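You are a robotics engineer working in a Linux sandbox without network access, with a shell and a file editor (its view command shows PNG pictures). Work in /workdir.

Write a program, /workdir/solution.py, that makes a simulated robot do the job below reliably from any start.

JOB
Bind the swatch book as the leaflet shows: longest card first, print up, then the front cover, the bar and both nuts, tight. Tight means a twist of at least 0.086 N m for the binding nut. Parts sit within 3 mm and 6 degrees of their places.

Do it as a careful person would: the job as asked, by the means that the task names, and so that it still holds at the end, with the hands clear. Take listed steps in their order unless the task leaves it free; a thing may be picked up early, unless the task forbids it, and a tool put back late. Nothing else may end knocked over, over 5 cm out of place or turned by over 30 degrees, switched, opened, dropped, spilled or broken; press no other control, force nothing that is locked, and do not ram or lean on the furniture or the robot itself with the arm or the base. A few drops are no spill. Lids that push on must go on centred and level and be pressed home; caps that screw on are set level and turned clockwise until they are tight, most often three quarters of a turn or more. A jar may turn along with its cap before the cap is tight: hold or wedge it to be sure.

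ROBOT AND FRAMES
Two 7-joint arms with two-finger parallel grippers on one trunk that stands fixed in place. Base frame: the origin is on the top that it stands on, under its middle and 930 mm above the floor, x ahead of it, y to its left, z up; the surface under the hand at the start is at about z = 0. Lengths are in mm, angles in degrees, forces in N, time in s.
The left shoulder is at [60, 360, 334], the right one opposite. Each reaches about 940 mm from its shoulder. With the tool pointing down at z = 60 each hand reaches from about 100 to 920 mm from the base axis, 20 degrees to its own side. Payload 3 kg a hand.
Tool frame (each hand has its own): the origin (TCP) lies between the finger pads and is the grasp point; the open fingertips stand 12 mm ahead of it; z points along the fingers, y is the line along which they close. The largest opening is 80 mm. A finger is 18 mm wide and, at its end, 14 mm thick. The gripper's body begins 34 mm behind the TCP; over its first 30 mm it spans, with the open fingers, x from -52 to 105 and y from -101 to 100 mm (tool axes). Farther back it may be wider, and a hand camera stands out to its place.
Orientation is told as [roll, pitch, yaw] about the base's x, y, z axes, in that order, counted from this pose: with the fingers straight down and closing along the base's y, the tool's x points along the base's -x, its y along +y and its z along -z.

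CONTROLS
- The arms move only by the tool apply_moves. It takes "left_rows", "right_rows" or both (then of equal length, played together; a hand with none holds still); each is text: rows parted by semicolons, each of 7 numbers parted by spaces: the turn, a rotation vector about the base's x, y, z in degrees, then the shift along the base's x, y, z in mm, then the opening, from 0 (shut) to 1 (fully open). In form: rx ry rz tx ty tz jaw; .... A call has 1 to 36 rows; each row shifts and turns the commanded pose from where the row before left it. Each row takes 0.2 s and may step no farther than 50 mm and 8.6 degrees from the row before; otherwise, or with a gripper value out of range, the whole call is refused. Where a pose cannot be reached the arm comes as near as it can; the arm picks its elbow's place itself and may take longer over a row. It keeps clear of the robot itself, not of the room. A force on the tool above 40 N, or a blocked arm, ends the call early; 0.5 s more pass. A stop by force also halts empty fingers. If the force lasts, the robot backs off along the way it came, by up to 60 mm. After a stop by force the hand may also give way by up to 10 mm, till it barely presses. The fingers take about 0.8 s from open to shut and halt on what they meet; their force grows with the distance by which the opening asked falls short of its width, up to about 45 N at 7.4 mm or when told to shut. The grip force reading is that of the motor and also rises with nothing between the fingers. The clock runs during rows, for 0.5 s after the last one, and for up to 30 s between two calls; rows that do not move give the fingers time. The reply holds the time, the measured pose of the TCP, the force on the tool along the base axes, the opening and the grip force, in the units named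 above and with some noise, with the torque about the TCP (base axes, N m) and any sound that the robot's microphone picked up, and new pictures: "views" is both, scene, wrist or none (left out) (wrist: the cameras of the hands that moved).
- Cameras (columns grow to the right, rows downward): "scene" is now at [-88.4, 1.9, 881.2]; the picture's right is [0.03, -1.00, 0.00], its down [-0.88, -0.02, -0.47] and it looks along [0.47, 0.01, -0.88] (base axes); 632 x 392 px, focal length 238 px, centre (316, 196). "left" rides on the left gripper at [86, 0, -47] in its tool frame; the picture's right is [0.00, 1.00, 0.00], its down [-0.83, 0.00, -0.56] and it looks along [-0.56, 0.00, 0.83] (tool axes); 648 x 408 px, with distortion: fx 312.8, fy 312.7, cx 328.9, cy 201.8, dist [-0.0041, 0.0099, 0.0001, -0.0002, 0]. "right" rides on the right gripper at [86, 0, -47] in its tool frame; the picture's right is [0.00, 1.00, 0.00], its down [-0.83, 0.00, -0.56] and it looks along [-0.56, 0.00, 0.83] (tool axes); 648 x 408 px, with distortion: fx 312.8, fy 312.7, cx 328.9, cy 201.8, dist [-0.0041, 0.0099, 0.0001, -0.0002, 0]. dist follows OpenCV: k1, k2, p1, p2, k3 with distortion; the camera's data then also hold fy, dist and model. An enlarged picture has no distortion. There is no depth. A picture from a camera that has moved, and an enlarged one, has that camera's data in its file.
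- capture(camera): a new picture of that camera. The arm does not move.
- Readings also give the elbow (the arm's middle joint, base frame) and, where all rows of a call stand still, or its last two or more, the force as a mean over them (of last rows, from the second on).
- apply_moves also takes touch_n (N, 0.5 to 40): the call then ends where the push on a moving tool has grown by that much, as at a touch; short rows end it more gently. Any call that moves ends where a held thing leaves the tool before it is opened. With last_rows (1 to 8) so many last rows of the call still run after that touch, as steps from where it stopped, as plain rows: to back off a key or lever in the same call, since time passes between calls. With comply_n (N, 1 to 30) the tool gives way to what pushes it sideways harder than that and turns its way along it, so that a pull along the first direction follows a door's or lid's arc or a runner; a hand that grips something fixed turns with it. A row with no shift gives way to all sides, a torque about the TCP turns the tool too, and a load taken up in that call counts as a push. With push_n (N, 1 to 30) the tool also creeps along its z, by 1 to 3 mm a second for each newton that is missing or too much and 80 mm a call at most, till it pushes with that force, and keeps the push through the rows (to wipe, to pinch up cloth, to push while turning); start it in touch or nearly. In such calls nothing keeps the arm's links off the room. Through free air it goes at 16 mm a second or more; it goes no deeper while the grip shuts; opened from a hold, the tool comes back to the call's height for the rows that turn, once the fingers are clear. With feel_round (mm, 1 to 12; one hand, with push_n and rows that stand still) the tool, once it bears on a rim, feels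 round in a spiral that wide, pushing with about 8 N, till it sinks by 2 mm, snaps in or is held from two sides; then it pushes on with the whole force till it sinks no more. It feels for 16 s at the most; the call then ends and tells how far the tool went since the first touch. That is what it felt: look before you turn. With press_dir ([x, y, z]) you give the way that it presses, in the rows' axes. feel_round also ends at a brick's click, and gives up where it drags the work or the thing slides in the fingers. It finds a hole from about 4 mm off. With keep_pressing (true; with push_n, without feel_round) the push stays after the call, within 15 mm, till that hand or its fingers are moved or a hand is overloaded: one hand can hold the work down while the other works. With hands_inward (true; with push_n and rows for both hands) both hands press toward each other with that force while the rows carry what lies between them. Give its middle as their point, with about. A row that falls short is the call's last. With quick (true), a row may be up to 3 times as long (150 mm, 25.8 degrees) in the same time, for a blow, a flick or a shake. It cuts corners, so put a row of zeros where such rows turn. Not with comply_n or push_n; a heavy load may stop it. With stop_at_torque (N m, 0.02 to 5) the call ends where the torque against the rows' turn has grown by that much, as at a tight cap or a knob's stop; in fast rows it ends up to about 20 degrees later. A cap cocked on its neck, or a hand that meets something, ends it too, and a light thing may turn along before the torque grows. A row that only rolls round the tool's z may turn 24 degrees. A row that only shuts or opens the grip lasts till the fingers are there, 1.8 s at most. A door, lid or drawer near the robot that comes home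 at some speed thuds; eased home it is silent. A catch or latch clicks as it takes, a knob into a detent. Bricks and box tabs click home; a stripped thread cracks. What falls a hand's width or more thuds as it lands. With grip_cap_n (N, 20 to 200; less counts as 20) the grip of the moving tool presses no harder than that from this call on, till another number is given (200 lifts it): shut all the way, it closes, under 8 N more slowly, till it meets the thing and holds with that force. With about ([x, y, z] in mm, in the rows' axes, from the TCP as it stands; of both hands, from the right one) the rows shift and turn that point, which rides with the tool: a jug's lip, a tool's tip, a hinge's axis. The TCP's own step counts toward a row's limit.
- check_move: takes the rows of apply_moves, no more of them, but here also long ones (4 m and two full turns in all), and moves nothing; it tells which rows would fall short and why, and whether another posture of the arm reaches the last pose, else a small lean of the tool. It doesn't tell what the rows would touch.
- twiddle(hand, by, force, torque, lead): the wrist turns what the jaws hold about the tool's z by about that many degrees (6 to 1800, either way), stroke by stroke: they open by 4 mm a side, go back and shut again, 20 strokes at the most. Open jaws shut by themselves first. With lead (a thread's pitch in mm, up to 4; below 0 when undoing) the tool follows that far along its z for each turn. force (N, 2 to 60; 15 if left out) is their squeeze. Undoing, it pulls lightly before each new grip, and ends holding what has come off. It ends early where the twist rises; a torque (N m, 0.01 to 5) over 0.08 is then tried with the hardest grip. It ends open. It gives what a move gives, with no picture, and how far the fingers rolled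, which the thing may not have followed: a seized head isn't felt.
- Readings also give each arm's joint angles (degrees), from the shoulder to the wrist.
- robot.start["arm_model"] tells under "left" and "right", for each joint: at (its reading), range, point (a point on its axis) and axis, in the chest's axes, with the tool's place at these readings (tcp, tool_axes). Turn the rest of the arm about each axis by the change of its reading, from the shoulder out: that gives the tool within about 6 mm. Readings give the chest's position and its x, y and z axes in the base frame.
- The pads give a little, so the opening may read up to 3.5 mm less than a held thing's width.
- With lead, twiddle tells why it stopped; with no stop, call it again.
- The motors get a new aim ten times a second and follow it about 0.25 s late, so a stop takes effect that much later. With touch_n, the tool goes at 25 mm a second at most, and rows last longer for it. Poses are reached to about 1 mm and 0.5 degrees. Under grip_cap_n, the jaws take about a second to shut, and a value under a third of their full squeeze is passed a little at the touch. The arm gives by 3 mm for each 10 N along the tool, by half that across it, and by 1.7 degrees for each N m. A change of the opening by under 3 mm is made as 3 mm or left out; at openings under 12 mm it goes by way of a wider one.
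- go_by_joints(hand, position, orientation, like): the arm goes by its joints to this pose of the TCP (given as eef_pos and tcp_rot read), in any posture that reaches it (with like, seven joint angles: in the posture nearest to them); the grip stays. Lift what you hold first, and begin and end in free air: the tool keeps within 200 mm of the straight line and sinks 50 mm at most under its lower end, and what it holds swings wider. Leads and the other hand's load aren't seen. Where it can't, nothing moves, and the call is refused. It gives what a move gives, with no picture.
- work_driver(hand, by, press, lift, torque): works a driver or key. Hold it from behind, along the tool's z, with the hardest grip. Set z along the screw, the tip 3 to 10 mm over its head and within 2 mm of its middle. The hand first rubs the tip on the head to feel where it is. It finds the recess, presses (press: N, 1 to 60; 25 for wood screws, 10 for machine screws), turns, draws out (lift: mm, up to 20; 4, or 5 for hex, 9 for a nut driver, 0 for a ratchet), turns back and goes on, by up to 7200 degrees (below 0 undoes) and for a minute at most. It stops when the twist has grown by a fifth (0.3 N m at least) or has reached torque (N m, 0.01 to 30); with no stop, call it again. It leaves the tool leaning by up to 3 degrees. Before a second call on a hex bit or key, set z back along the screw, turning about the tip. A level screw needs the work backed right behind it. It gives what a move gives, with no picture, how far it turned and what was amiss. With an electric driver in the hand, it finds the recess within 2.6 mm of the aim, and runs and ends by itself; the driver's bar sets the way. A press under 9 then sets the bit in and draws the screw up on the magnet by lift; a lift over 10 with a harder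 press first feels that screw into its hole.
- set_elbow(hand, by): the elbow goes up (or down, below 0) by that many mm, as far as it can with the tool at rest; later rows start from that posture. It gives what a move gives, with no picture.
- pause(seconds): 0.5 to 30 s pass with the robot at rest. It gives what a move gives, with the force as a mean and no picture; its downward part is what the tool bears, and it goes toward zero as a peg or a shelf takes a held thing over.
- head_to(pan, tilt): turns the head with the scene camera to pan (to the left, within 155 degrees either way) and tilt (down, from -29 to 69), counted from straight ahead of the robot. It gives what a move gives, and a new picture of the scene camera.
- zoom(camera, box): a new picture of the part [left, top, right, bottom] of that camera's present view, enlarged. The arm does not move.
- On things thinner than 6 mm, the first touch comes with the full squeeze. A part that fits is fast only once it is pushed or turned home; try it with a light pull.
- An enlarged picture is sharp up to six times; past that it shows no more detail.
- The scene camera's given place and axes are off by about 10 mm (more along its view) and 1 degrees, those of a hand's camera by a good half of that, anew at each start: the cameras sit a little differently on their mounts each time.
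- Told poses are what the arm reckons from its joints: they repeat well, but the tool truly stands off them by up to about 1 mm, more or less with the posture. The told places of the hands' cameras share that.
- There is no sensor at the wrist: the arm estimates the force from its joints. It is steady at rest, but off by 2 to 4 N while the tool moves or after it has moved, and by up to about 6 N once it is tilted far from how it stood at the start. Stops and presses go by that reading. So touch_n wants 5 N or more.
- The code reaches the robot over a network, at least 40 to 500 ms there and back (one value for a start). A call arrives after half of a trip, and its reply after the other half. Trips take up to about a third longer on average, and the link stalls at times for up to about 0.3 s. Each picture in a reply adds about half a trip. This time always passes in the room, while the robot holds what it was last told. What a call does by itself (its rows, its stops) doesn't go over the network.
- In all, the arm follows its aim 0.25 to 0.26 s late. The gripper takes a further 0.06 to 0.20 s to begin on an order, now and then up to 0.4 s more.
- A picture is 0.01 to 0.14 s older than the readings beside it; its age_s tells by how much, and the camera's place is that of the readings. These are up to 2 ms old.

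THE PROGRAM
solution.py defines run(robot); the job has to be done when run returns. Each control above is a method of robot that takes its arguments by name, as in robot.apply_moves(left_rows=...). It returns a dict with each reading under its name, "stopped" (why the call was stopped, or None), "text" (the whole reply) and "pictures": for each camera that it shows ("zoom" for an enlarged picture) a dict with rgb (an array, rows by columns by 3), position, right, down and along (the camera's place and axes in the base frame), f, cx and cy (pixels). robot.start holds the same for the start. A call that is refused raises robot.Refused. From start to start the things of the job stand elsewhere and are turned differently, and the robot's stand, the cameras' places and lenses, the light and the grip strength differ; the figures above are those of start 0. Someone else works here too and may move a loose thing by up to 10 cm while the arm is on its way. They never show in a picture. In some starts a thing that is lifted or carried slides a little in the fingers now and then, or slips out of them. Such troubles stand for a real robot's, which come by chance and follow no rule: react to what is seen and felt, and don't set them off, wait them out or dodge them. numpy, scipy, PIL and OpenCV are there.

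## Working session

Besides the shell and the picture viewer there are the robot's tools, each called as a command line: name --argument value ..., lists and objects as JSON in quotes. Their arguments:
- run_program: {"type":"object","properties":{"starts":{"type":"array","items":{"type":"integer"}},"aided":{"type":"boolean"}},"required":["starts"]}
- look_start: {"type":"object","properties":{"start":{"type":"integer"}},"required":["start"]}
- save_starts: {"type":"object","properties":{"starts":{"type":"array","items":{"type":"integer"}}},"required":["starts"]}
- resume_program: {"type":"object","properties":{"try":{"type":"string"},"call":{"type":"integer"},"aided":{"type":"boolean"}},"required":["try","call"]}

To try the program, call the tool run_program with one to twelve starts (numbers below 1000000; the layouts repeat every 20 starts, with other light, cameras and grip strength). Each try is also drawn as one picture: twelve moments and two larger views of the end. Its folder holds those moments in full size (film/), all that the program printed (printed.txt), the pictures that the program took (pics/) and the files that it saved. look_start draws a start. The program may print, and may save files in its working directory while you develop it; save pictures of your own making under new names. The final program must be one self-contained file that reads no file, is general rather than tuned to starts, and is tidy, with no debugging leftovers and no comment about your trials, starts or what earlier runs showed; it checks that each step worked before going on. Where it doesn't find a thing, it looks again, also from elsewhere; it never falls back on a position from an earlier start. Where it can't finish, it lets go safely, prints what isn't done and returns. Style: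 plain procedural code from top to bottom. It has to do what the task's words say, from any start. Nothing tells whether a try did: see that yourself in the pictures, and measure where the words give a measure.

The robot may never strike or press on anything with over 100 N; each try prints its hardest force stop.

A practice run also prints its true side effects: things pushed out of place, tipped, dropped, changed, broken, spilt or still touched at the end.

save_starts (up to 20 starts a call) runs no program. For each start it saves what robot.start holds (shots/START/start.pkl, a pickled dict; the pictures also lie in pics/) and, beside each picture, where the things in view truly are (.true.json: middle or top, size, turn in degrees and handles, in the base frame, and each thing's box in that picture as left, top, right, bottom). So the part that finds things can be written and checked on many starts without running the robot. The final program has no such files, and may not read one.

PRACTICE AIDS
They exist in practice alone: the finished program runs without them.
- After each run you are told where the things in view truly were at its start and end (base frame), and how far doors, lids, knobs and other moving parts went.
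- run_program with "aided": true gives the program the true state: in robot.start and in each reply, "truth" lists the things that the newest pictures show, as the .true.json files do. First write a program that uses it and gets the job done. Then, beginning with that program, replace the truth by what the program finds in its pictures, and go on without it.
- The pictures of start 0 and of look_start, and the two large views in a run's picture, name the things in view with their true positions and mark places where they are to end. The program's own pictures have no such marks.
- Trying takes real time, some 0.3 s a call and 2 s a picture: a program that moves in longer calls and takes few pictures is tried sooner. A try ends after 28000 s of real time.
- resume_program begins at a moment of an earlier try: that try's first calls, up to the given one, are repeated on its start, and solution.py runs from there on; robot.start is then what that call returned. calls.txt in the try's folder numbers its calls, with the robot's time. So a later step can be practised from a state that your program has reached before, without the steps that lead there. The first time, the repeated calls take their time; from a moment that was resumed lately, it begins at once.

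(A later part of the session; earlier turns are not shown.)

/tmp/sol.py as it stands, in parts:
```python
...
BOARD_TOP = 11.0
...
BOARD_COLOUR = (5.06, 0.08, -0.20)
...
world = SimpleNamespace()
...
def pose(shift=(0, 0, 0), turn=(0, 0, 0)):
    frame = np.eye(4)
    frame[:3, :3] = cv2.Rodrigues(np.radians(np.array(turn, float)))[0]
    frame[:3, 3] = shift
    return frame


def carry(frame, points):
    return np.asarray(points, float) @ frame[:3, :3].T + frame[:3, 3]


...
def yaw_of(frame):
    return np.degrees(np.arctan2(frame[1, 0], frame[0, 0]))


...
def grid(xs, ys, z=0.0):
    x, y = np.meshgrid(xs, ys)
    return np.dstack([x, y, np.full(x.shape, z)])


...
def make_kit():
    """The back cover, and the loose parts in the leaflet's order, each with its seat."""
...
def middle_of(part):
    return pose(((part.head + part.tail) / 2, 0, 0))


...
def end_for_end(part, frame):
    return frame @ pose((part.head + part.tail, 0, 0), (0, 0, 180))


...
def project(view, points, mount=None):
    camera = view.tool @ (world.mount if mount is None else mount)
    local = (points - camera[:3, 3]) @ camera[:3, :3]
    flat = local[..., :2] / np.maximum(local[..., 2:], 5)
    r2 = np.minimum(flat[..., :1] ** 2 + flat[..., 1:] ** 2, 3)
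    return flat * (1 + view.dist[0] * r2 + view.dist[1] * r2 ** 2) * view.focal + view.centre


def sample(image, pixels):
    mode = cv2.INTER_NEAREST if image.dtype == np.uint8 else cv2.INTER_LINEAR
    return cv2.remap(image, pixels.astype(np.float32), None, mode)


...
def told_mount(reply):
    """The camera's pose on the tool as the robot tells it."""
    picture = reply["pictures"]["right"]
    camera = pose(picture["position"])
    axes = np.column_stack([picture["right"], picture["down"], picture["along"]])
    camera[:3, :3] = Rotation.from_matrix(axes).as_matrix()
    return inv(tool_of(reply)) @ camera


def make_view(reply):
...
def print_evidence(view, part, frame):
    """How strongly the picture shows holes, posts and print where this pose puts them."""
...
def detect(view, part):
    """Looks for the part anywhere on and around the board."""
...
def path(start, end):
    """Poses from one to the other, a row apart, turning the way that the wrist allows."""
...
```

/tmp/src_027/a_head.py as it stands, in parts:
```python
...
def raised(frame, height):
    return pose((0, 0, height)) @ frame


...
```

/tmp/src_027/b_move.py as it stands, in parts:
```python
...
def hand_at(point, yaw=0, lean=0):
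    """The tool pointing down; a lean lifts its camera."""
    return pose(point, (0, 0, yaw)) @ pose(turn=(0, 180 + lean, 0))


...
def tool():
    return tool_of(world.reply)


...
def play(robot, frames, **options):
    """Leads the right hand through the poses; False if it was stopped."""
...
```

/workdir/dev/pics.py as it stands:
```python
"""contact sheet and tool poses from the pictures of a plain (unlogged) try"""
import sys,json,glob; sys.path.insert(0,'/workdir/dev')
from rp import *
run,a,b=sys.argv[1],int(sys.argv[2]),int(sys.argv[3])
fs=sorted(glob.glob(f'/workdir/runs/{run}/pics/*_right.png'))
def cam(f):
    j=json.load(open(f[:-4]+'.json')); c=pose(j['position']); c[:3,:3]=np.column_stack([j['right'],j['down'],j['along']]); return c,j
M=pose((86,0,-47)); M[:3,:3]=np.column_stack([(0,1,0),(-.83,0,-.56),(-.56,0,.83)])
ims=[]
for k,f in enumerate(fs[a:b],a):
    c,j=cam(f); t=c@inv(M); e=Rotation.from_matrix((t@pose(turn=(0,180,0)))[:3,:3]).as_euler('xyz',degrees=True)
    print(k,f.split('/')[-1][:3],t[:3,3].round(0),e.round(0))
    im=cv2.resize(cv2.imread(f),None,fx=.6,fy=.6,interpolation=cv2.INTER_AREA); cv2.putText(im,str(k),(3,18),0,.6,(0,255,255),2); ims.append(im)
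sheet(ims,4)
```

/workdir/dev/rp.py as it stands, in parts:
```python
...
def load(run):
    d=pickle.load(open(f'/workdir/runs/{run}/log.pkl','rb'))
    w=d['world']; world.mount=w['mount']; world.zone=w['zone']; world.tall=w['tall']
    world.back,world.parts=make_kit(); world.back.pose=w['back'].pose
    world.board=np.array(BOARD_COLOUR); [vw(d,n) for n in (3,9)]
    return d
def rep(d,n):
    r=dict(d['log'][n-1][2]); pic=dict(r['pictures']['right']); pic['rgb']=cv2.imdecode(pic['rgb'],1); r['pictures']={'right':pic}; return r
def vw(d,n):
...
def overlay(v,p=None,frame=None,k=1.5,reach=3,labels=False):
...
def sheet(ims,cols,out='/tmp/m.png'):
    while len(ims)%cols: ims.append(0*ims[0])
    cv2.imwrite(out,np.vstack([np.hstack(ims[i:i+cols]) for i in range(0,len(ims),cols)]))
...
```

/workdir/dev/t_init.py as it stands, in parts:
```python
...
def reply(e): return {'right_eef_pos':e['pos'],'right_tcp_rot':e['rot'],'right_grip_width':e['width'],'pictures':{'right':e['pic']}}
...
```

View /tmp/m.png

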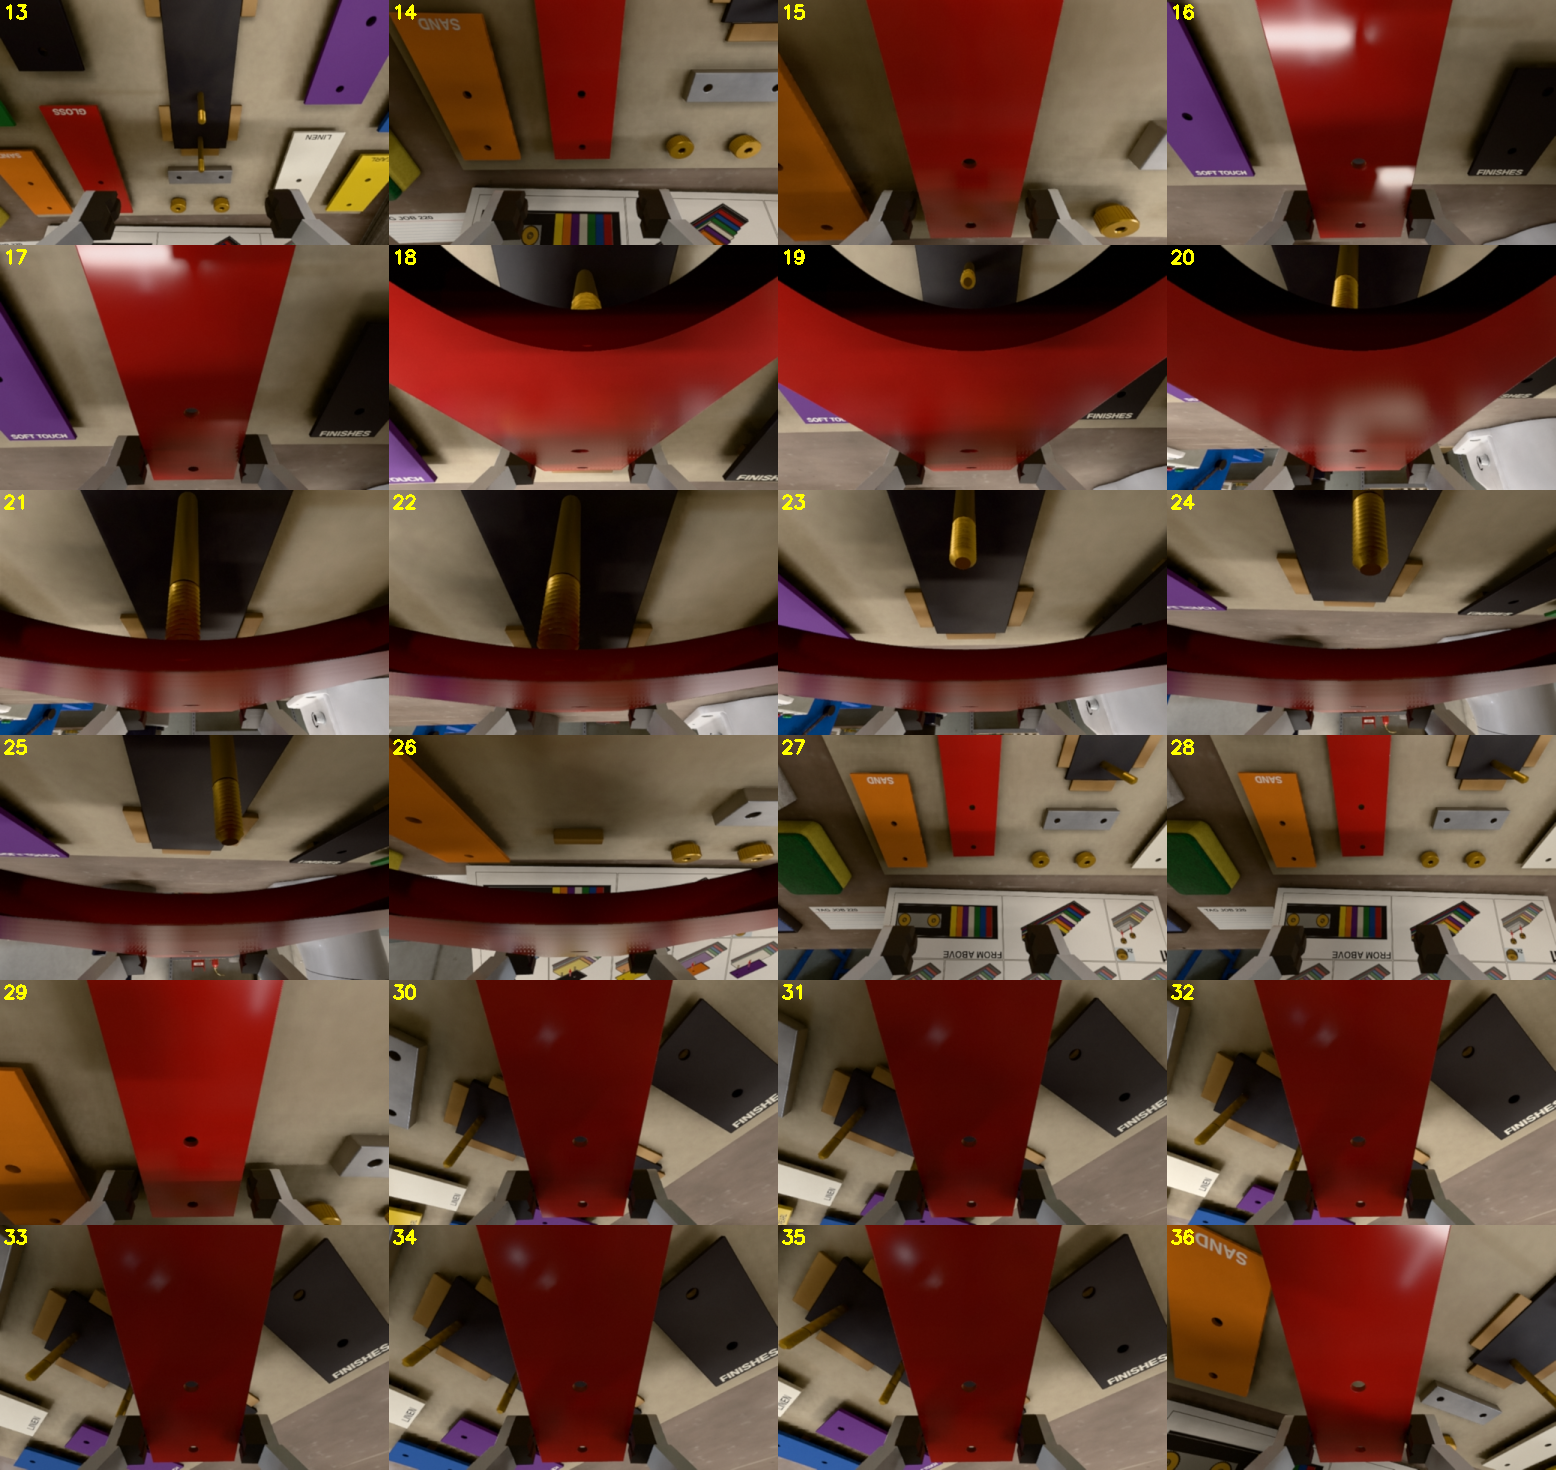

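```bash
cd /workdir; export OMP_NUM_THREADS=1; cat > dev/plain.py <<'E'
"""views of any try, from its pics folder"""
import sys,json,glob; sys.path.insert(0,'/workdir/dev')
from rp import *
_d=pickle.load(open('/workdir/runs/026_start132/log.pkl','rb')); TOLD=told_mount(_d['start'])
def files(run): return sorted(glob.glob(f'/workdir/runs/{run}/pics/*_right.png'))
def reply_of(f,width=80):
    j=json.load(open(f[:-4]+'.json')); c=pose(j['position']); c[:3,:3]=Rotation.from_matrix(np.column_stack([j['right'],j['down'],j['along']])).as_matrix()
    t=c@inv(TOLD); j['rgb']=cv2.imread(f)[...,::-1].copy()
    return dict(pictures={'right':j},right_eef_pos=t[:3,3],right_tcp_rot=Rotation.from_matrix((t@pose(turn=(0,180,0)))[:3,:3]).as_euler('xyz',degrees=True),right_grip_width=width)
def pv(f,width=80):
    r=reply_of(f,width); v=make_view(r); v.rgb=r['pictures']['right']['rgb']; v.n=f.split('/')[-1][:3]; return v
def fresh():
    world.mount=TOLD; world.zone=pose((370,0,BOARD_TOP)); world.board=np.array(BOARD_COLOUR); world.tall=np.zeros((0,3)); world.back,world.parts=make_kit()
E
cat > /tmp/v.py <<'E'
import sys; sys.path.insert(0,'/workdir/dev')
from plain import *
print(TOLD)
ims=[]
for run in sorted(os.listdir('/workdir/runs')):
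    if run[:3] not in ('027','023','022','026','025'): continue
    fresh(); v=pv(files(run)[1]); b=world.back; f=detect(v,b)
    if f is None: print(run,None); continue
    e=[print_evidence(v,b,w) for w in (f,end_for_end(b,f))]
    print(run,(f@middle_of(b))[:3,3].round(0),round(yaw_of(f)),np.round(e,2))
    if run.endswith(('152','151','155')):
        im=cv2.resize(v.rgb[...,::-1].copy(),None,fx=5,fy=5,interpolation=cv2.INTER_CUBIC)
        for w,c in ((f,(0,0,255)),(end_for_end(b,f),(255,255,0))):
            for z in (5,15,25,35):
                for q in project(v,carry(w,grid((-24,24),[0],z)))[0]: cv2.circle(im,tuple(np.round((q+.5)*5-.5).astype(int)),2,c,-1)
        q=(project(v,(f@middle_of(b))[:3,3])*5).astype(int); ims.append(im[max(0,q[1]-380):max(0,q[1]-380)+760,q[0]-250:q[0]+250])
sheet(ims,3)
E
python3 /tmp/v.py
```

```text
[[ -0.    -0.83  -0.56  86.62]
 [  1.    -0.     0.     0.92]
 [ -0.    -0.56   0.83 -46.85]
 [  0.     0.     0.     1.  ]]
022_start103 [328.  12.  15.] 2 [2.76 0.48]
022_start108 [326.   8.  15.] 0 [2.66 0.59]
022_start109 [286.  53.  15.] 0 [2.85 0.28]
022_start111 [322. -90.  15.] 2 [2.91 0.6 ]
022_start113 [320.  11.  15.] 0 [2.59 0.55]
022_start118 [313.  99.  15.] 0 [3.32 0.41]
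023_start103 [328.  12.  15.] 2 [2.89 0.46]
023_start120 [322.   3.  15.] -2 [3.17 0.65]
023_start121 [326. -45.  15.] 0 [3.36 0.55]
023_start122 [322.   9.  15.] 0 [2.82 0.57]
023_start124 [325.  46.  15.] -2 [3.03 0.41]
023_start125 [325. -39.  15.] 0 [2.63 0.56]
023_start126 [324.   9.  15.] 0 [3.07 0.44]
023_start127 [324.   5.  15.] 0 [3.23 0.61]
023_start129 [278.  56.  15.] 0 [3.26 0.48]
023_start130 [319.   3.  15.] 2 [3.1 0.4]
025_start129 [277.  56.  15.] 0 [3.04 0.46]
025_start132 [325. -94.  15.] 0 [3.29 0.4 ]
025_start136 [322. -48.  15.] 0 [3.33 0.59]
026_start132 [325. -94.  15.] 0 [3.25 0.4 ]
026_start133 [324.   6.  15.] 0 [2.69 0.5 ]
026_start136 [322. -48.  15.] 0 [3.31 0.59]
027_start151 [ 312. -102.   15.] 0 [2.27 0.57]
027_start152 [ 313. -102.   15.] -177 [2.86 1.57]
027_start153 [328.  12.  15.] 2 [3.22 0.44]
027_start154 [320.   8.  15.] 0 [3.11 0.64]
027_start155 [328. -90.  15.] 0 [2.44 0.57]
027_start156 [330. -42.  15.] 0 [2.91 0.6 ]
027_start157 [330. -43.  15.] 0 [3.48 0.46]
027_start158 [325. 108.  15.] 0 [2.82 0.46]
027_start159 [334.   8.  15.] 0 [3.27 0.41]
027_start160 [325.   3.  15.] 0 [3.1  0.59]
```

View /tmp/m.png

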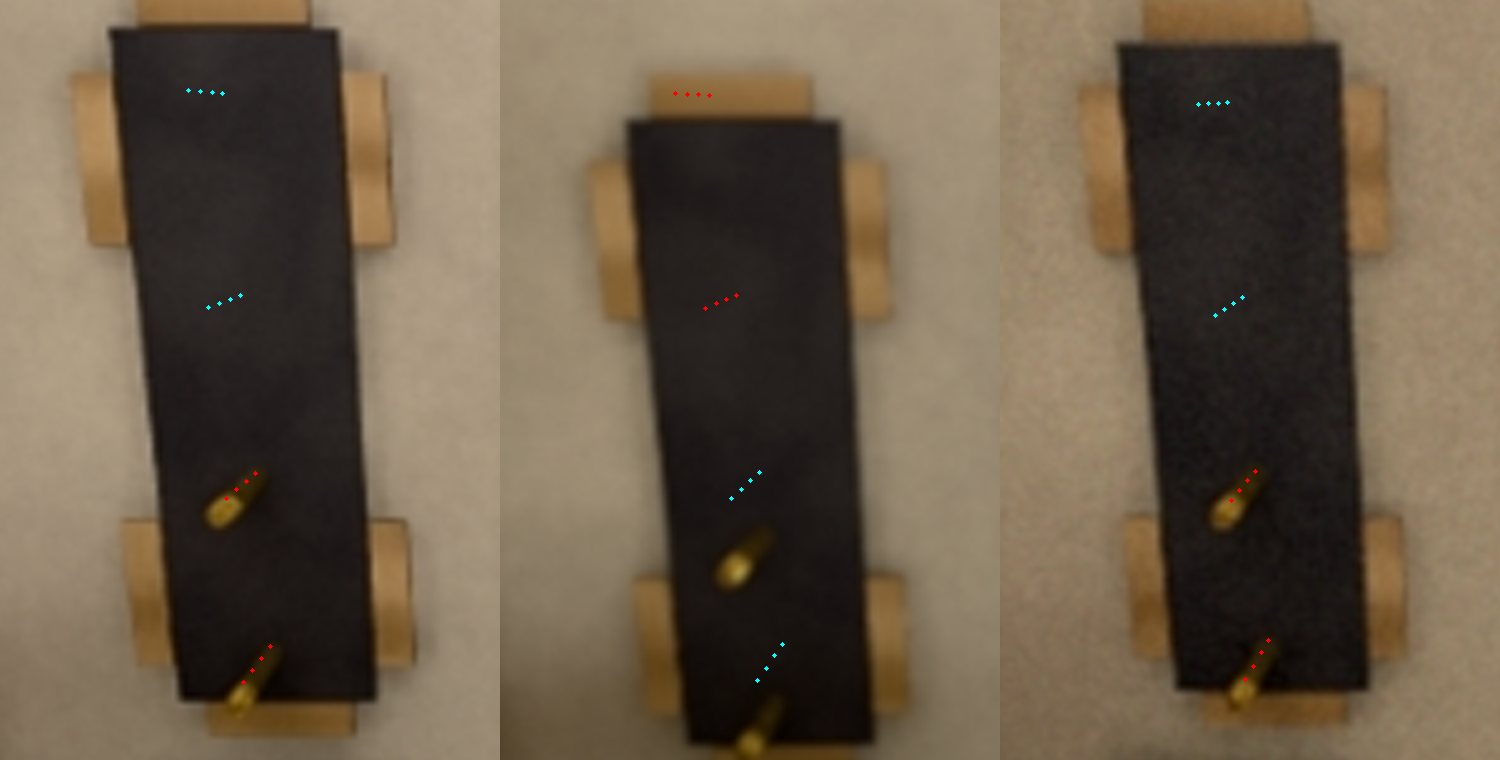

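```bash
cd /workdir; export OMP_NUM_THREADS=1; cat > /tmp/v.py <<'E'
import sys; sys.path.insert(0,'/workdir/dev')
from plain import *
ims=[]
for run in ('027_start152','027_start151'):
    fresh(); v=pv(files(run)[1]); b=world.back; f=detect(v,b)
    print(world.board)
    for x in range(235,420,15): print(x, sample(v.tones,project(v,grid([x],[-110],15)))[0,0], end=' | ')
    ims+=[overlay(v,k=1.25),overlay(v,b,f,labels=True,k=1.25)]
sheet(ims,2)
E
python3 /tmp/v.py
```

```text
[ 4.93  0.1  -0.21]
235 [ 0.11  0.01 -0.03] | 250 [-0.83  0.03  0.06] | 265 [-0.96  0.    0.15] | 280 [-0.85  0.    0.11] | 295 [-0.82 -0.01  0.12] | 310 [-0.84 -0.01  0.12] | 325 [-0.94 -0.01  0.12] | 340 [-1.02  0.    0.14] | 355 [-1.11  0.06 -0.02] | 370 [-1.02  0.07 -0.21] | 385 [-1.12  0.04  0.08] | 400 [-1.34  0.06 -0.01] | 415 [-0.47  0.11 -0.72] | [ 5.04  0.1  -0.2 ]
235 [-0.8  -0.03  0.13] | 250 [-0.92 -0.02  0.15] | 265 [-0.85 -0.02  0.13] | 280 [-0.8  -0.03  0.13] | 295 [-0.85 -0.    0.12] | 310 [-0.97 -0.01  0.13] | 325 [-1.04 -0.    0.15] | 340 [-1.    0.12 -0.49] | 355 [-1.1   0.02  0.08] | 370 [-1.11  0.01  0.07] | 385 [-1.32  0.05  0.04] | 400 [-0.68  0.14 -0.81] | 415 [-0.25  0.01 -0.03] | 
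```

View /tmp/m.png

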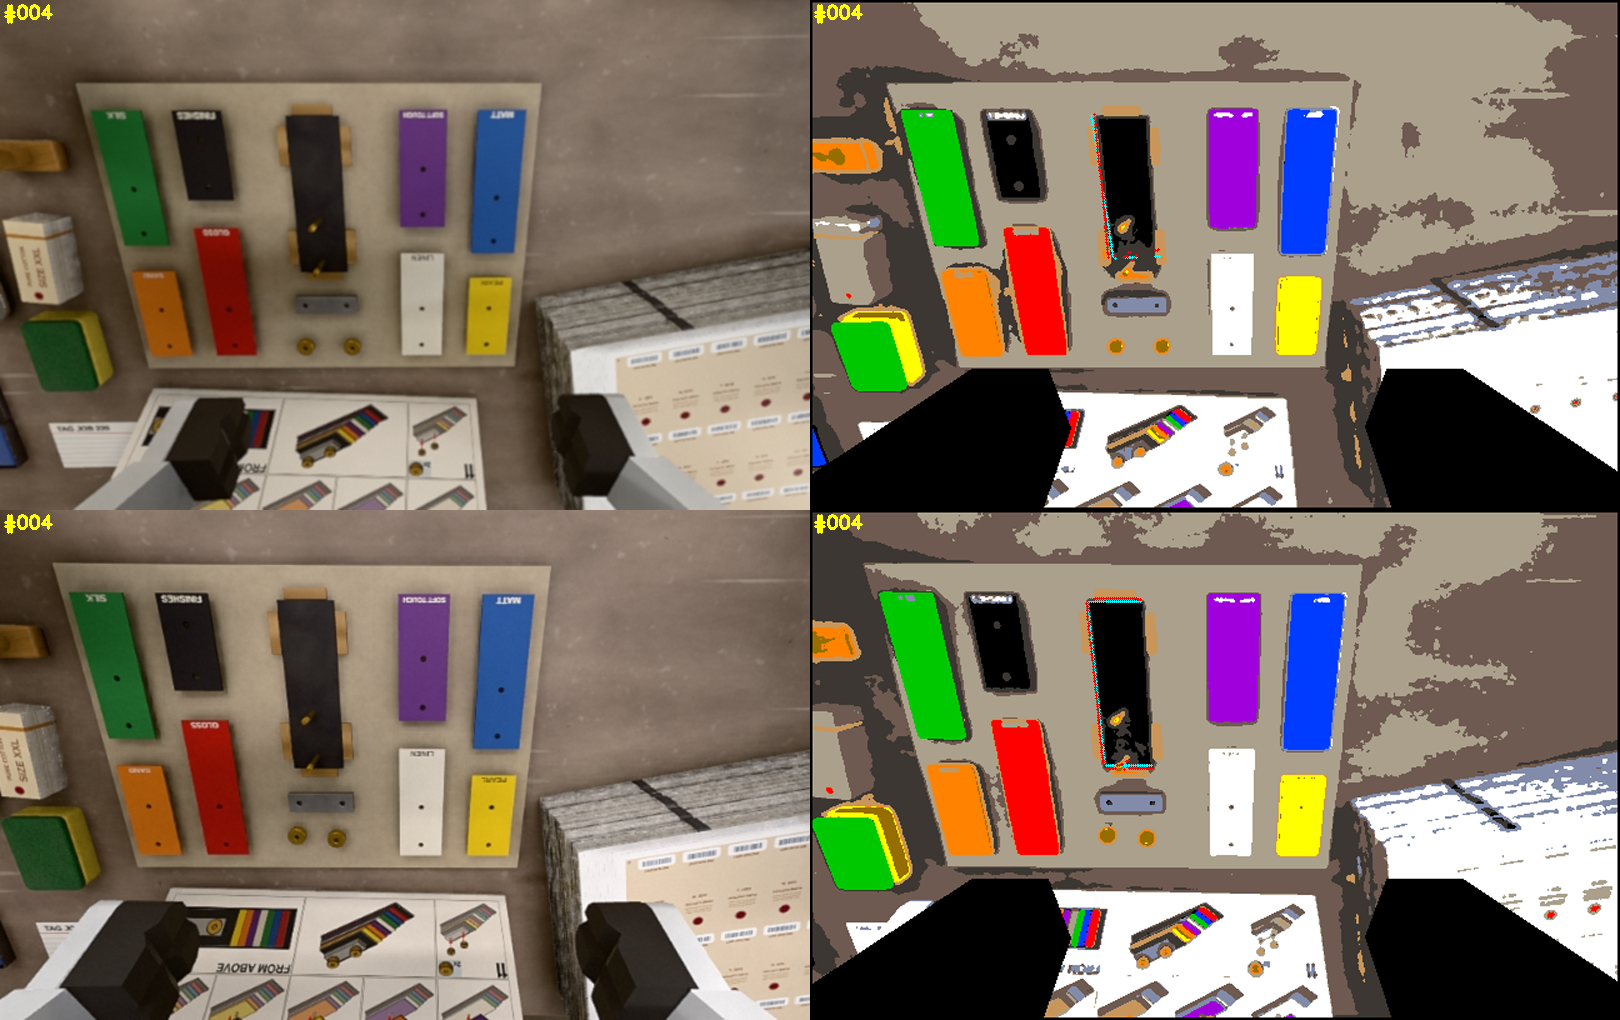

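```bash
cd /workdir; export OMP_NUM_THREADS=1; python3 dev/pics.py 027_start152 36 140 | awk '{printf "%s  ", $0; if (NR%3==0) print ""}' | cut -c1-170; tail -12 runs/027_start152/calls.txt | tr '\n' ';'; cat runs/027_start152/printed.txt
```

```text
36 110 [ 450. -192.   73.] [-1. -1. 27.]  37 115 [ 485. -209.   39.] [ 1. -0. -1.]  38 117 [ 485. -209.   47.] [ 1. -1. -1.]  
39 119 [ 485. -208.   26.] [ 0. -1. -1.]  40 125 [ 482. -209.   65.] [ 0. -2. -0.]  41 129 [ 340. -137.   74.] [ -0.  -1. 117.]  
42 131 [ 334. -134.   72.] [ -1.  -1. 121.]  43 134 [ 328. -132.   71.] [ -1.  -1. 125.]  44 136 [ 326. -131.   74.] [ -1.  -1. 126.]  
45 138 [ 321. -129.   73.] [ -2.  -1. 130.]  46 140 [ 461. -196.   73.] [-0. -1. 19.]  47 145 [ 485. -209.   47.] [ 0. -1.  1.]  
48 147 [ 484. -209.   56.] [ 1. -1.  1.]  49 149 [ 486. -209.   27.] [-0. -1.  0.]  50 155 [ 482. -210.   65.] [ 0. -2.  0.]  
51 159 [ 335. -133.   73.] [ -0.  -1. 121.]  52 161 [ 329. -131.   73.] [ -1.  -1. 124.]  53 163 [ 323. -129.   74.] [ -1.  -1. 128.]  
54 166 [ 318. -127.   73.] [ -2.  -1. 132.]  55 168 [ 317. -127.   75.] [ -2.  -1. 133.]  56 170 [ 460. -197.   74.] [-1. -2. 19.]  
57 176 [ 474. -206.   52.] [ 0. -0.  6.]  58 178 [ 473. -206.   61.] [-0. -1.  6.]  59 180 [ 475. -206.   26.] [ 0. -0.  6.]  
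60 186 [ 335. -135.   73.] [ -0.  -1. 120.]  61 188 [ 330. -132.   72.] [ -1.  -0. 124.]  62 190 [ 324. -130.   71.] [ -1.  -0. 128.]  
63 192 [ 322. -130.   75.] [ -1.  -0. 129.]  64 194 [ 317. -127.   73.] [ -2.  -0. 132.]  65 196 [ 312. -125.   72.] [ -2.  -0. 136.]  
66 198 [ 454. -193.   74.] [-0. -1. 24.]  67 203 [ 485. -209.   46.] [ 0. -1. -0.]  68 205 [ 484. -209.   56.] [ 0. -1. -0.]  
69 207 [ 485. -209.   27.] [-0. -1. -0.]  70 212 [ 483. -210.   65.] [ 0. -2. -0.]  71 217 [ 340. -136.   75.] [ -0.  -1. 117.]  
72 219 [ 335. -134.   73.] [ -0.  -1. 121.]  73 221 [ 329. -131.   72.] [ -1.  -1. 125.]  74 223 [ 327. -131.   75.] [ -1.  -1. 126.]  
75 225 [ 322. -128.   73.] [ -2.  -1. 130.]  76 227 [ 461. -197.   74.] [-0. -1. 20.]  77 232 [ 485. -209.   49.] [-0. -1.  0.]  
78 234 [ 484. -209.   58.] [ 0. -2.  0.]  79 236 [ 486. -209.   26.] [-0. -1. -0.]  80 241 [ 483. -210.   62.] [ 0. -2. -0.]  
81 246 [ 341. -136.   74.] [ -0.  -1. 117.]  82 248 [ 335. -133.   73.] [ -1.  -1. 121.]  83 250 [ 330. -132.   72.] [ -1.  -1. 125.]  
84 252 [ 327. -131.   74.] [ -1.  -1. 126.]  85 254 [ 321. -129.   73.] [ -2.  -1. 130.]  86 256 [ 456. -195.   74.] [-0. -1. 23.]  
87 260 [ 486. -208.   47.] [ 0. -1. -0.]  88 263 [ 484. -209.   56.] [ 1. -1. -0.]  89 265 [ 487. -208.   27.] [ 0. -0. -0.]  
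90 270 [ 483. -210.   65.] [ 0. -2. -0.]  91 274 [ 340. -137.   74.] [ -0.  -1. 117.]  92 276 [ 335. -134.   73.] [ -0.  -1. 121.]  
93 278 [ 330. -132.   71.] [ -1.  -1. 125.]  94 281 [ 328. -132.   75.] [ -1.  -1. 125.]  95 283 [ 322. -130.   73.] [ -2.  -1. 129.]  
96 285 [ 452. -192.   74.] [-0. -1. 27.]  97 289 [ 486. -209.   39.] [-0. -1.  0.]  98 291 [ 485. -209.   47.] [-0. -1.  0.]  
99 293 [ 486. -209.   26.] [ 0. -1.  0.]  100 299 [ 483. -210.   62.] [ 0. -2. -0.]  101 303 [ 345. -138.   74.] [  0.  -1. 114.]  
102 305 [ 339. -135.   74.] [ -0.  -1. 118.]  103 307 [ 333. -134.   72.] [ -0.  -1. 122.]  104 309 [ 328. -132.   72.] [ -1.  -1. 125.]  
105 311 [ 327. -131.   75.] [ -1.  -1. 126.]  106 313 [ 455. -195.   73.] [-0. -1. 24.]  107 318 [ 484. -208.   47.] [ 0. -1.  0.]  
108 320 [ 483. -209.   56.] [ 0. -1.  0.]  109 323 [ 486. -208.   27.] [-0. -1. -0.]  110 328 [ 483. -209.   66.] [ 0. -2. -0.]  
111 333 [ 340. -136.   74.] [ -0.  -1. 117.]  112 335 [ 334. -133.   73.] [ -1.  -1. 121.]  113 337 [ 328. -131.   75.] [ -1.  -1. 124.]  
114 339 [ 323. -129.   74.] [ -2.  -0. 128.]  115 341 [ 318. -127.   73.] [ -2.  -0. 132.]  116 343 [ 431. -182.   75.] [-1.  1. 43.]  
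117 348 [ 475. -205.   43.] [0. 0. 7.]  118 350 [ 472. -206.   53.] [ 0. -0.  7.]  119 353 [ 475. -206.   27.] [ 0. -0.  8.]  
120 358 [ 340. -136.   74.] [ -0.  -1. 117.]  121 360 [ 334. -134.   73.] [ -1.  -1. 121.]  122 362 [ 329. -132.   72.] [ -1.  -1. 124.]  
123 364 [ 323. -130.   75.] [ -1.  -0. 128.]  124 366 [ 318. -128.   73.] [ -2.  -0. 132.]  125 368 [ 313. -126.   72.] [ -2.  -0. 135.]  
126 370 [ 449. -192.   74.] [-0. -1. 29.]  127 375 [ 486. -208.   40.] [ 0. -0.  1.]  128 377 [ 485. -208.   47.] [ 1. -1.  1.]  
129 379 [ 487. -209.   27.] [-0. -1. -0.]  130 384 [ 484. -210.   63.] [ 0. -2. -0.]  131 388 [ 341. -137.   74.] [ -0.  -1. 118.]  
132 390 [ 335. -135.   74.] [ -1.  -1. 121.]  133 392 [ 330. -133.   72.] [ -1.  -0. 125.]  134 395 [ 324. -131.   75.] [ -2.  -0. 128.]  
135 397 [ 318. -128.   73.] [ -2.   0. 132.]  136 399 [ 416. -176.   74.] [-1.  2. 55.]  137 404 [ 441. -191.   62.] [-1.  1. 32.]  
352 537.9 s apply_moves;353 538.6 s apply_moves;354 539.5 s apply_moves;355 540.3 s apply_moves;356 543.4 s apply_moves;357 544.2 s apply_moves;358 545.6 s apply_moves;359 546.9 s apply_moves;360 548.1 s apply_moves;361 548.9 s apply_moves;362 549.6 s apply_moves;363 551.6 s apply_moves;Not done: red card, blue card, green card, white card, purple card, orange card, yellow card, front cover, bar, outer nut, inner nut
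```

```bash
cd /workdir; cp solution.py /tmp/final_027.py; cat src/a_head.py src/b_move.py > solution.py; cat >> solution.py <<'E'


def run(robot):
    np.set_printoptions(precision=1, suppress=True)
    world.reply = robot.start; world.opening = 0; world.tall = np.zeros((0, 3))
    def show(tag):
        r = world.reply
        print(tag, r['time_s'], r['right_eef_pos'], r['right_tcp_rot'], r['right_joint angles'], r['right_elbow'], r['stopped'])
    show('start')
    print(robot.start.get('arm_model', {}).get('right'))
    play(robot, path(tool(), hand_at((470, -206, 80), 0))); show('back'); print(world.reply['text'][:900])
    play(robot, path(tool(), raised(tool(), 200))); show('up'); print(world.reply['text'][:500])
    play(robot, path(tool(), raised(tool(), 260 - tool()[2, 3]))); show('up')
    world.reply = robot.go_by_joints(hand='right', position=[450, -200, 360], orientation=[0, 0, 0], like=[4.9, -10.7, 5.1, 133.3, 1.1, 57.3, 9.3]); show('joints'); print(world.reply['text'][:500])
    play(robot, path(tool(), hand_at((470, -206, 80), 0))); show('back')
E
sed -n '58,66p' runs/027_start152/calls.txt
```

```text
58 129.6 s apply_moves
59 132.7 s apply_moves
60 133.5 s apply_moves
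61 142.6 s apply_moves
62 143.3 s apply_moves
63 148.2 s apply_moves
64 149.2 s apply_moves
65 152.1 s apply_moves
66 152.9 s apply_moves
```

resume_program --try "027_start152" --call 73

```text
start 152: the program crashed; ended at 169 s after 4 calls; force stops 0; side effects: swatch gloss is still touched; picture: runs/028_start152/film.png
truly, at the start (base frame, mm): back cover middle [325.0, -95.0, 34.0], turned -90.0 degrees; red sample card middle [435.0, -207.0, 21.0], turned -90.0 degrees; blue sample card middle [310.0, 95.0, 21.0], turned -90.0 degrees; green sample card middle [305.0, -285.0, 21.0], turned -90.0 degrees; white sample card middle [450.0, 17.0, 21.0], turned -90.0 degrees; purple sample card middle [295.0, 17.0, 21.0], turned -90.0 degrees; orange sample card middle [460.0, -285.0, 21.0], turned -90.0 degrees; yellow sample card middle [465.0, 95.0, 21.0], turned -90.0 degrees; front cover middle [280.0, -207.0, 21.0], turned -90.0 degrees; binding bar middle [450.0, -95.0, 15.0], turned 0.0 degrees; binding nut middle [505.0, -67.0, 17.0], turned -90.0 degrees; binding nut middle [505.0, -123.0, 17.0], turned -90.0 degrees; swatch book leaflet middle [680.0, -124.0, 133.0], turned -93.0 degrees; sponge middle [510.0, -410.0, 16.0]; outsize tag pack middle [390.0, -400.0, 18.0], turned 174.0 degrees; printed sheet middle [555.0, 409.0, 113.0], its own corners [[751.0, 216.0, 113.0], [658.0, 664.0, 113.0], [359.0, 602.0, 113.0], [452.0, 154.0, 113.0]], 100% lying open
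truly, at the end (base frame, mm): back cover middle [326.0, -95.0, 34.0], turned -90.0 degrees; red sample card middle [412.0, -208.0, 81.0], turned -89.0 degrees; blue sample card middle [310.0, 95.0, 21.0], turned -90.0 degrees; green sample card middle [305.0, -285.0, 21.0], turned -90.0 degrees; white sample card middle [450.0, 17.0, 21.0], turned -90.0 degrees; purple sample card middle [295.0, 17.0, 21.0], turned -90.0 degrees; orange sample card middle [460.0, -285.0, 21.0], turned -90.0 degrees; yellow sample card middle [465.0, 95.0, 21.0], turned -90.0 degrees; front cover middle [280.0, -207.0, 21.0], turned -90.0 degrees; binding bar middle [450.0, -95.0, 15.0], turned 0.0 degrees; binding nut middle [505.0, -67.0, 17.0], turned -90.0 degrees; binding nut middle [505.0, -123.0, 17.0], turned -90.0 degrees; beige work board middle [375.0, -95.0, 10.0], turned -90.0 degrees; outsize tag pack middle [390.0, -400.0, 18.0], turned 174.0 degrees; sponge middle [510.0, -410.0, 16.0]; swatch book leaflet middle [680.0, -124.0, 133.0], turned -93.0 degrees
s: [401.1, 559.0, 360.0]
left_tcp_rot: [0.0, 0.0, -0.1]
left_force: [-0.3, -0.1, -0.2]
left_wrist_torque: [0.1, -0.13, 0.22]
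left_grip_width: 80.0
left_gripper_force: 0.0
left_joint angles: [-5.0, -30.7, -22.6, 142.5, -12.3, 66.7, -19.9]
left_elbow: [-37.7, 383.1, 645.0]
right_eef_pos: [466.7, -206.2, 68.7]
right_tcp_rot: [0.4, -1.1, 0.8]
right_force: [-0.4, -0.2, -0.2]
right_wrist_torque: [0.03, 0.16, -0.1]
right_grip_width: 47.5
right_gripper_force: 16.4
right_joint angles: [9.3, 33.5, 15.5, 114.9, 163.8, -32.4, -144.9]
right_elbow: [293.9, -299.1, 554.0]
right hand out of reach, approached as far as the arm can: row 1 (row 1: joint 5, 6 at its end (1 is at the shoulder); short by 11.0 mm and 1.0 degrees)
right joints allow a turn about the tool's z of: [260.0, -70.0]
chest position: [0.0, 0.2, 334.1]
chest axes: [[1.0, 0.0, 0.0], [0.0, 1.0, 0.0], [0.0, 0.0, 1.
up 168.1 [466.0, -206.8, 78.9] [0.3, -1.7, 0.8] [9.0, 31.9, 16.0, 115.7, 163.8, -32.8, -144.7] [288.0, -301.0, 560.1] None
time_s: 168.1
left_eef_pos: [401.1, 559.1, 360.0]
left_tcp_rot: [0.0, 0.0, -0.1]
left_force: [-0.6, -0.4, 0.1]
left_wrist_torque: [0.13, -0.16, 0.2]
left_grip_width: 80.0
left_gripper_force: 0.1
left_joint angles: [-5.0, -30.6, -22.6, 142.5, -12.3, 66.7, -19.9]
left_elbow: [-37.7, 383.1, 645.0]
right_eef_pos: [466.0, -206.8, 78.9]
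right_tcp_rot: [0.3, -1.7, 0.8]
right_force: [-0.7, -0.5, -1.4]
right_wrist_torque: [0.25, 0.2, 0.05]
right_grip_width: 47.5
right_gripper_force: 16.7
right_joint angl
up 168.9 [463.7, -207.8, 88.9] [0.8, -2.2, 0.8] [8.0, 30.0, 16.9, 117.0, 164.2, -32.7, -145.1] [280.9, -305.0, 567.9] None
Traceback (most recent call last):
  File "solution.py", line 1120, in run
    world.reply = robot.go_by_joints(hand='right', position=[450, -200, 360], orientation=[0, 0, 0], like=[4.9, -10.7, 5.1, 133.3, 1.1, 57.3, 9.3]); show('joints'); print(world.reply['text'][:500])
                  ~~~~~~~~~~~~~~~~~~^^^^^^^^^^^^^^^^^^^^^^^^^^^^^^^^^^^^^^^^^^^^^^^^^^^^^^^^^^^^^^^^^^^^^^^^^^^^^^^^^^^^^^^^^^^^^^^^^^^^^^^^^^^^^^^
Refused: it found no way there; nothing moved
```

```bash
cd /workdir; head -c 2500 runs/028_start152/printed.txt; python3 - <<'E'
import pickle,glob,numpy as np
np.set_printoptions(precision=0,suppress=True,linewidth=200)
for f in sorted(glob.glob('/workdir/runs/02[2356]*/log.pkl')):
    d=pickle.load(open(f,'rb'))
    q=np.array([l[2]['right_joint angles'] for l in d['log'] if 'right_joint angles' in l[2]])
    keys=set(k for l in d['log'] for k in l[2] if 'reach' in k)
    n=sum(any('reach' in k for k in l[2]) for l in d['log'])
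    print(f.split('/')[-2],q.min(0),q.max(0),n)
print(list(d['log'][30][2]))
print(d['start']['arm_model']['right'])
E
```

```text
start 166.6 [468.1, -205.4, 62.3] [-0.1, -0.6, 1.8] [9.9, 34.9, 15.2, 113.7, 163.4, -32.8, -145.4] [299.0, -295.9, 546.9] None
{'at': [1.37, -20.38, 4.37, 140.53, 1.74, 59.85, 4.63], 'range': [[-164.0, 164.0], [-99.0, 99.0], [-164.0, 164.0], [6.0, 174.0], [-164.0, 164.0], [-33.0, 179.0], [-209.0, 119.0]], 'point': [[60.0, -360.0, 0.0], [60.0, -360.0, 0.0], [-50.0, -362.6, 296.3], [27.0, -354.5, 324.9], [398.9, -322.1, 203.0], [398.9, -322.1, 203.0], [486.5, -315.1, 95.9]], 'axis': [[0.0, 0.0, 1.0], [-0.024, 0.9997, 0.0], [-0.3481, -0.0083, 0.9374], [-0.0953, 0.9951, -0.0265], [0.8615, 0.0691, -0.503], [-0.0802, 0.9968, -0.0003], [-0.0008, -0.0004, -1.0]], 'slides': [False, False, False, False, False, False, False], 'tcp': [486.5, -315.1, -4.1], 'tool_axes': [[-1.0, 0.0005, 0.0008], [0.0005, 1.0, -0.0004], [-0.0008, -0.0004, -1.0]]}
back 167.4 [466.7, -206.2, 68.7] [0.4, -1.1, 0.8] [9.3, 33.5, 15.5, 114.9, 163.8, -32.4, -144.9] [293.9, -299.1, 554.0] None
time_s: 167.4
left_eef_pos: [401.1, 559.0, 360.0]
left_tcp_rot: [0.0, 0.0, -0.1]
left_force: [-0.3, -0.1, -0.2]
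left_wrist_torque: [0.1, -0.13, 0.22]
left_grip_width: 80.0
left_gripper_force: 0.0
left_joint angles: [-5.0, -30.7, -22.6, 142.5, -12.3, 66.7, -19.9]
left_elbow: [-37.7, 383.1, 645.0]
right_eef_pos: [466.7, -206.2, 68.7]
right_tcp_rot: [0.4, -1.1, 0.8]
right_force: [-0.4, -0.2, -0.2]
right_wrist_torque: [0.03, 0.16, -0.1]
right_grip_width: 47.5
right_gripper_force: 16.4
right_joint angles: [9.3, 33.5, 15.5, 114.9, 163.8, -32.4, -144.9]
right_elbow: [293.9, -299.1, 554.0]
right hand out of reach, approached as far as the arm can: row 1 (row 1: joint 5, 6 at its end (1 is at the shoulder); short by 11.0 mm and 1.0 degrees)
right joints allow a turn about the tool's z of: [260.0, -70.0]
chest position: [0.0, 0.2, 334.1]
chest axes: [[1.0, 0.0, 0.0], [0.0, 1.0, 0.0], [0.0, 0.0, 1.
up 168.1 [466.0, -206.8, 78.9] [0.3, -1.7, 0.8] [9.0, 31.9, 16.0, 115.7, 163.8, -32.8, -144.7] [288.0, -301.0, 560.1] None
time_s: 168.1
left_eef_pos: [401.1, 559.1, 360.0]
left_tcp_rot: [0.0, 0.0, -0.1]
left_force: [-0.6, -0.4, 0.1]
left_wrist_torque: [0.13, -0.16, 0.2]
left_grip_width: 80.0
left_gripper_force: 0.1
left_joint angles: [-5.0, -30.6, -22.6, 142.5, -12.3, 66.7, -19.9]
left_elbow: [-37.7, 383.1, 645.0]
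right_eef_pos: [466.0, -206.8, 78.9]
right_tcp_rot: [0.3, -1.7, 0.8]
right_force: [-0.7, -0.5, -1.4]
right_wrist_torque: [0.25, 0.2, 0.05]
right_grip_width: 47.5
right_gripper_force: 16.7
right_joint angl
up 168022_start103 [ -47.  -99.  -39.   78.  -37.    2. -126.] [ 87.  45.  90. 174.  85. 111. 119.] 70
022_start108 [   5.  -18.  -49.   80.  -48.    3. -126.] [103.  44.  28. 165.  37.  86. 119.] 0
022_start109 [  12.  -20.  -45.   77.  -37.    0. -118.] [108.  47.  28. 169.  37.  86. 120.] 0
022_start111 [  -2.  -31. -102.   99.  -55.    5. -140.] [149.  36.  30. 165.  45.  82. 120.] 0
022_start113 [   6.  -19.  -49.   80.  -40.    2. -126.] [103.  44.  28. 167.  37.  86. 120.] 0
022_start118 [  24.  -14.  -29.   54.  -40.    7. -115.] [ 88.  57.  22. 156.  29.  94. 120.] 0
023_start103 [   8.  -17.  -49.   78.  -41.    1. -126.] [104.  44.  26. 167.  37.  86. 120.] 0
023_start120 [  19.  -19.  -49.   82.  -34.    2. -130.] [103.  45.  22. 167.  50.  85. 120.] 0
023_start121 [   3.  -28.  -68.   90.  -44.   -0. -134.] [118.  40.  30. 171.  44.  83. 120.] 0
023_start122 [  13.  -18.  -49.   80.  -43.    1. -127.] [103.  44.  25. 167.  38.  86. 119.] 0
023_start124 [  14.  -14.  -35.   69.  -39.    5. -122.] [ 87.  50.  25. 162.  32.  89. 120.] 0
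023_start125 [   5.  -25.  -66.   90.  -46.    7. -133.] [116.  40.  29. 160.  43.  83. 119.] 0
023_start126 [ -30.  -30.  -49.   79.  -63.    0. -116.] [103.  46.  65. 167.  37.  87. 120.] 0
023_start127 [  13.  -19.  -48.   81.  -38.    2. -127.] [102.  44.  25. 167.  42.  86. 119.] 0
023_start129 [  17.  -20.  -46.   78.  -41.    1. -117.] [108.  47.  26. 169.  35.  85. 120.] 0
023_start130 [   6.  -20.  -48.   82.  -46.    1. -126.] [103.  44.  29. 167.  36.  85. 120.] 0
025_start129 [  17.  -21.  -55.   79.  -31.    0. -118.] [109.  47.  27. 169.  45.  85.  62.] 0
025_start132 [ -12.  -33.  -26.  100.   -6.  -13. -155.] [ 71.  36.  51. 170. 102.  83.  54.] 0
025_start136 [  -1.  -26.  -19.   92.  -80.    3. -135.] [ 72.  37.  34. 148.  40.  82.  53.] 0
026_start132 [ -12.  -33.  -15.  100.    0.    8. -140.] [ 65.  34.  37. 155.  22.  83.  53.] 0
026_start133 [   9.  -19.  -50.   80.  -45.    2. -127.] [102.  49.  26. 168.  59.  86.  56.] 0
026_start136 [  -1.  -26.  -17.   92.  -64.   12. -134.] [ 57.  40.  30. 169.  66.  83.  62.] 0
['stopped', 'time_s', 'left_eef_pos', 'left_tcp_rot', 'left_force', 'left_mean force', 'left_wrist_torque', 'left_grip_width', 'left_gripper_force', 'left_joint angles', 'left_elbow', 'right_eef_pos', 'right_tcp_rot', 'right_force', 'right_mean force', 'right_wrist_torque', 'right_grip_width', 'right_gripper_force', 'right_joint angles', 'right_elbow', "right joints allow a turn about the tool's z of", 'chest position', 'chest axes', 'head pan, tilt', 'truth', 'pictures']
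{'at': [-0.77, -12.25, 1.12, 144.95, 0.34, 47.35, 0.06], 'range': [[-164.0, 164.0], [-99.0, 99.0], [-164.0, 164.0], [6.0, 174.0], [-164.0, 164.0], [-33.0, 179.0], [-209.0, 119.0]], 'point': [[60.0, -360.0, 0.0], [60.0, -360.0, 0.0], [-7.0, -359.1, 308.8], [73.6, -358.6, 326.3], [411.7, -357.5, 126.5], [411.7, -357.5, 126.5], [499.6, -357.3, 19.5]], 'axis': [[0.0, 0.0, 1.0], [0.0134, 0.9999, 0.0], [-0.2121, 0.0028, 0.9772], [-0.0057, 1.0, -0.0042], [0.7349, 0.0014, -0.6782], [-0.0017, 1.0, 0.0002], [-0.0009, 0.0002, -1.0]], 'slides': [False, False, False, False, False, False, False], 'tcp': [499.6, -357.3, -80.5], 'tool_axes': [[-1.0, -0.0007, 0.0009], [-0.0007, 1.0, 0.0002], [-0.0009, 0.0002, -1.0]]}
```

```bash
cd /workdir; cat src/a_head.py src/b_move.py > solution.py; cat >> solution.py <<'E'


def run(robot):
    np.set_printoptions(precision=1, suppress=True)
    world.reply = robot.start; world.opening = 0; world.tall = np.zeros((0, 3))
    def show(tag):
        r = world.reply
        print(tag, r['time_s'], r['right_eef_pos'], r['right_tcp_rot'], r['right_joint angles'], r['right_grip_width'], r['stopped'], [k[:30] for k in r if 'reach' in k])
    show('start')
    like = [4.9, -10.7, 5.1, 133.3, 1.1, 57.3, 9.3]
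    done = False
    for k in range(14):
        play(robot, path(tool(), raised(tool(), 38))); show('up')
        if k % 2: continue
        x, y, z = world.reply['right_eef_pos']
        for tag, pos in (('same', [x, y, z + 20]), ('over', [x, y, 360]), ('far', [520, -280, 320])):
            try:
                world.reply = robot.go_by_joints(hand='right', position=pos, orientation=[0, 0, 0], like=like); show('joints ' + tag); done = True; break
            except robot.Refused as e: print('  refused', tag, e)
        if done: break
    play(robot, path(tool(), hand_at((470, -206, 80), 0))); show('back')
E
```

```text
(no output)
```

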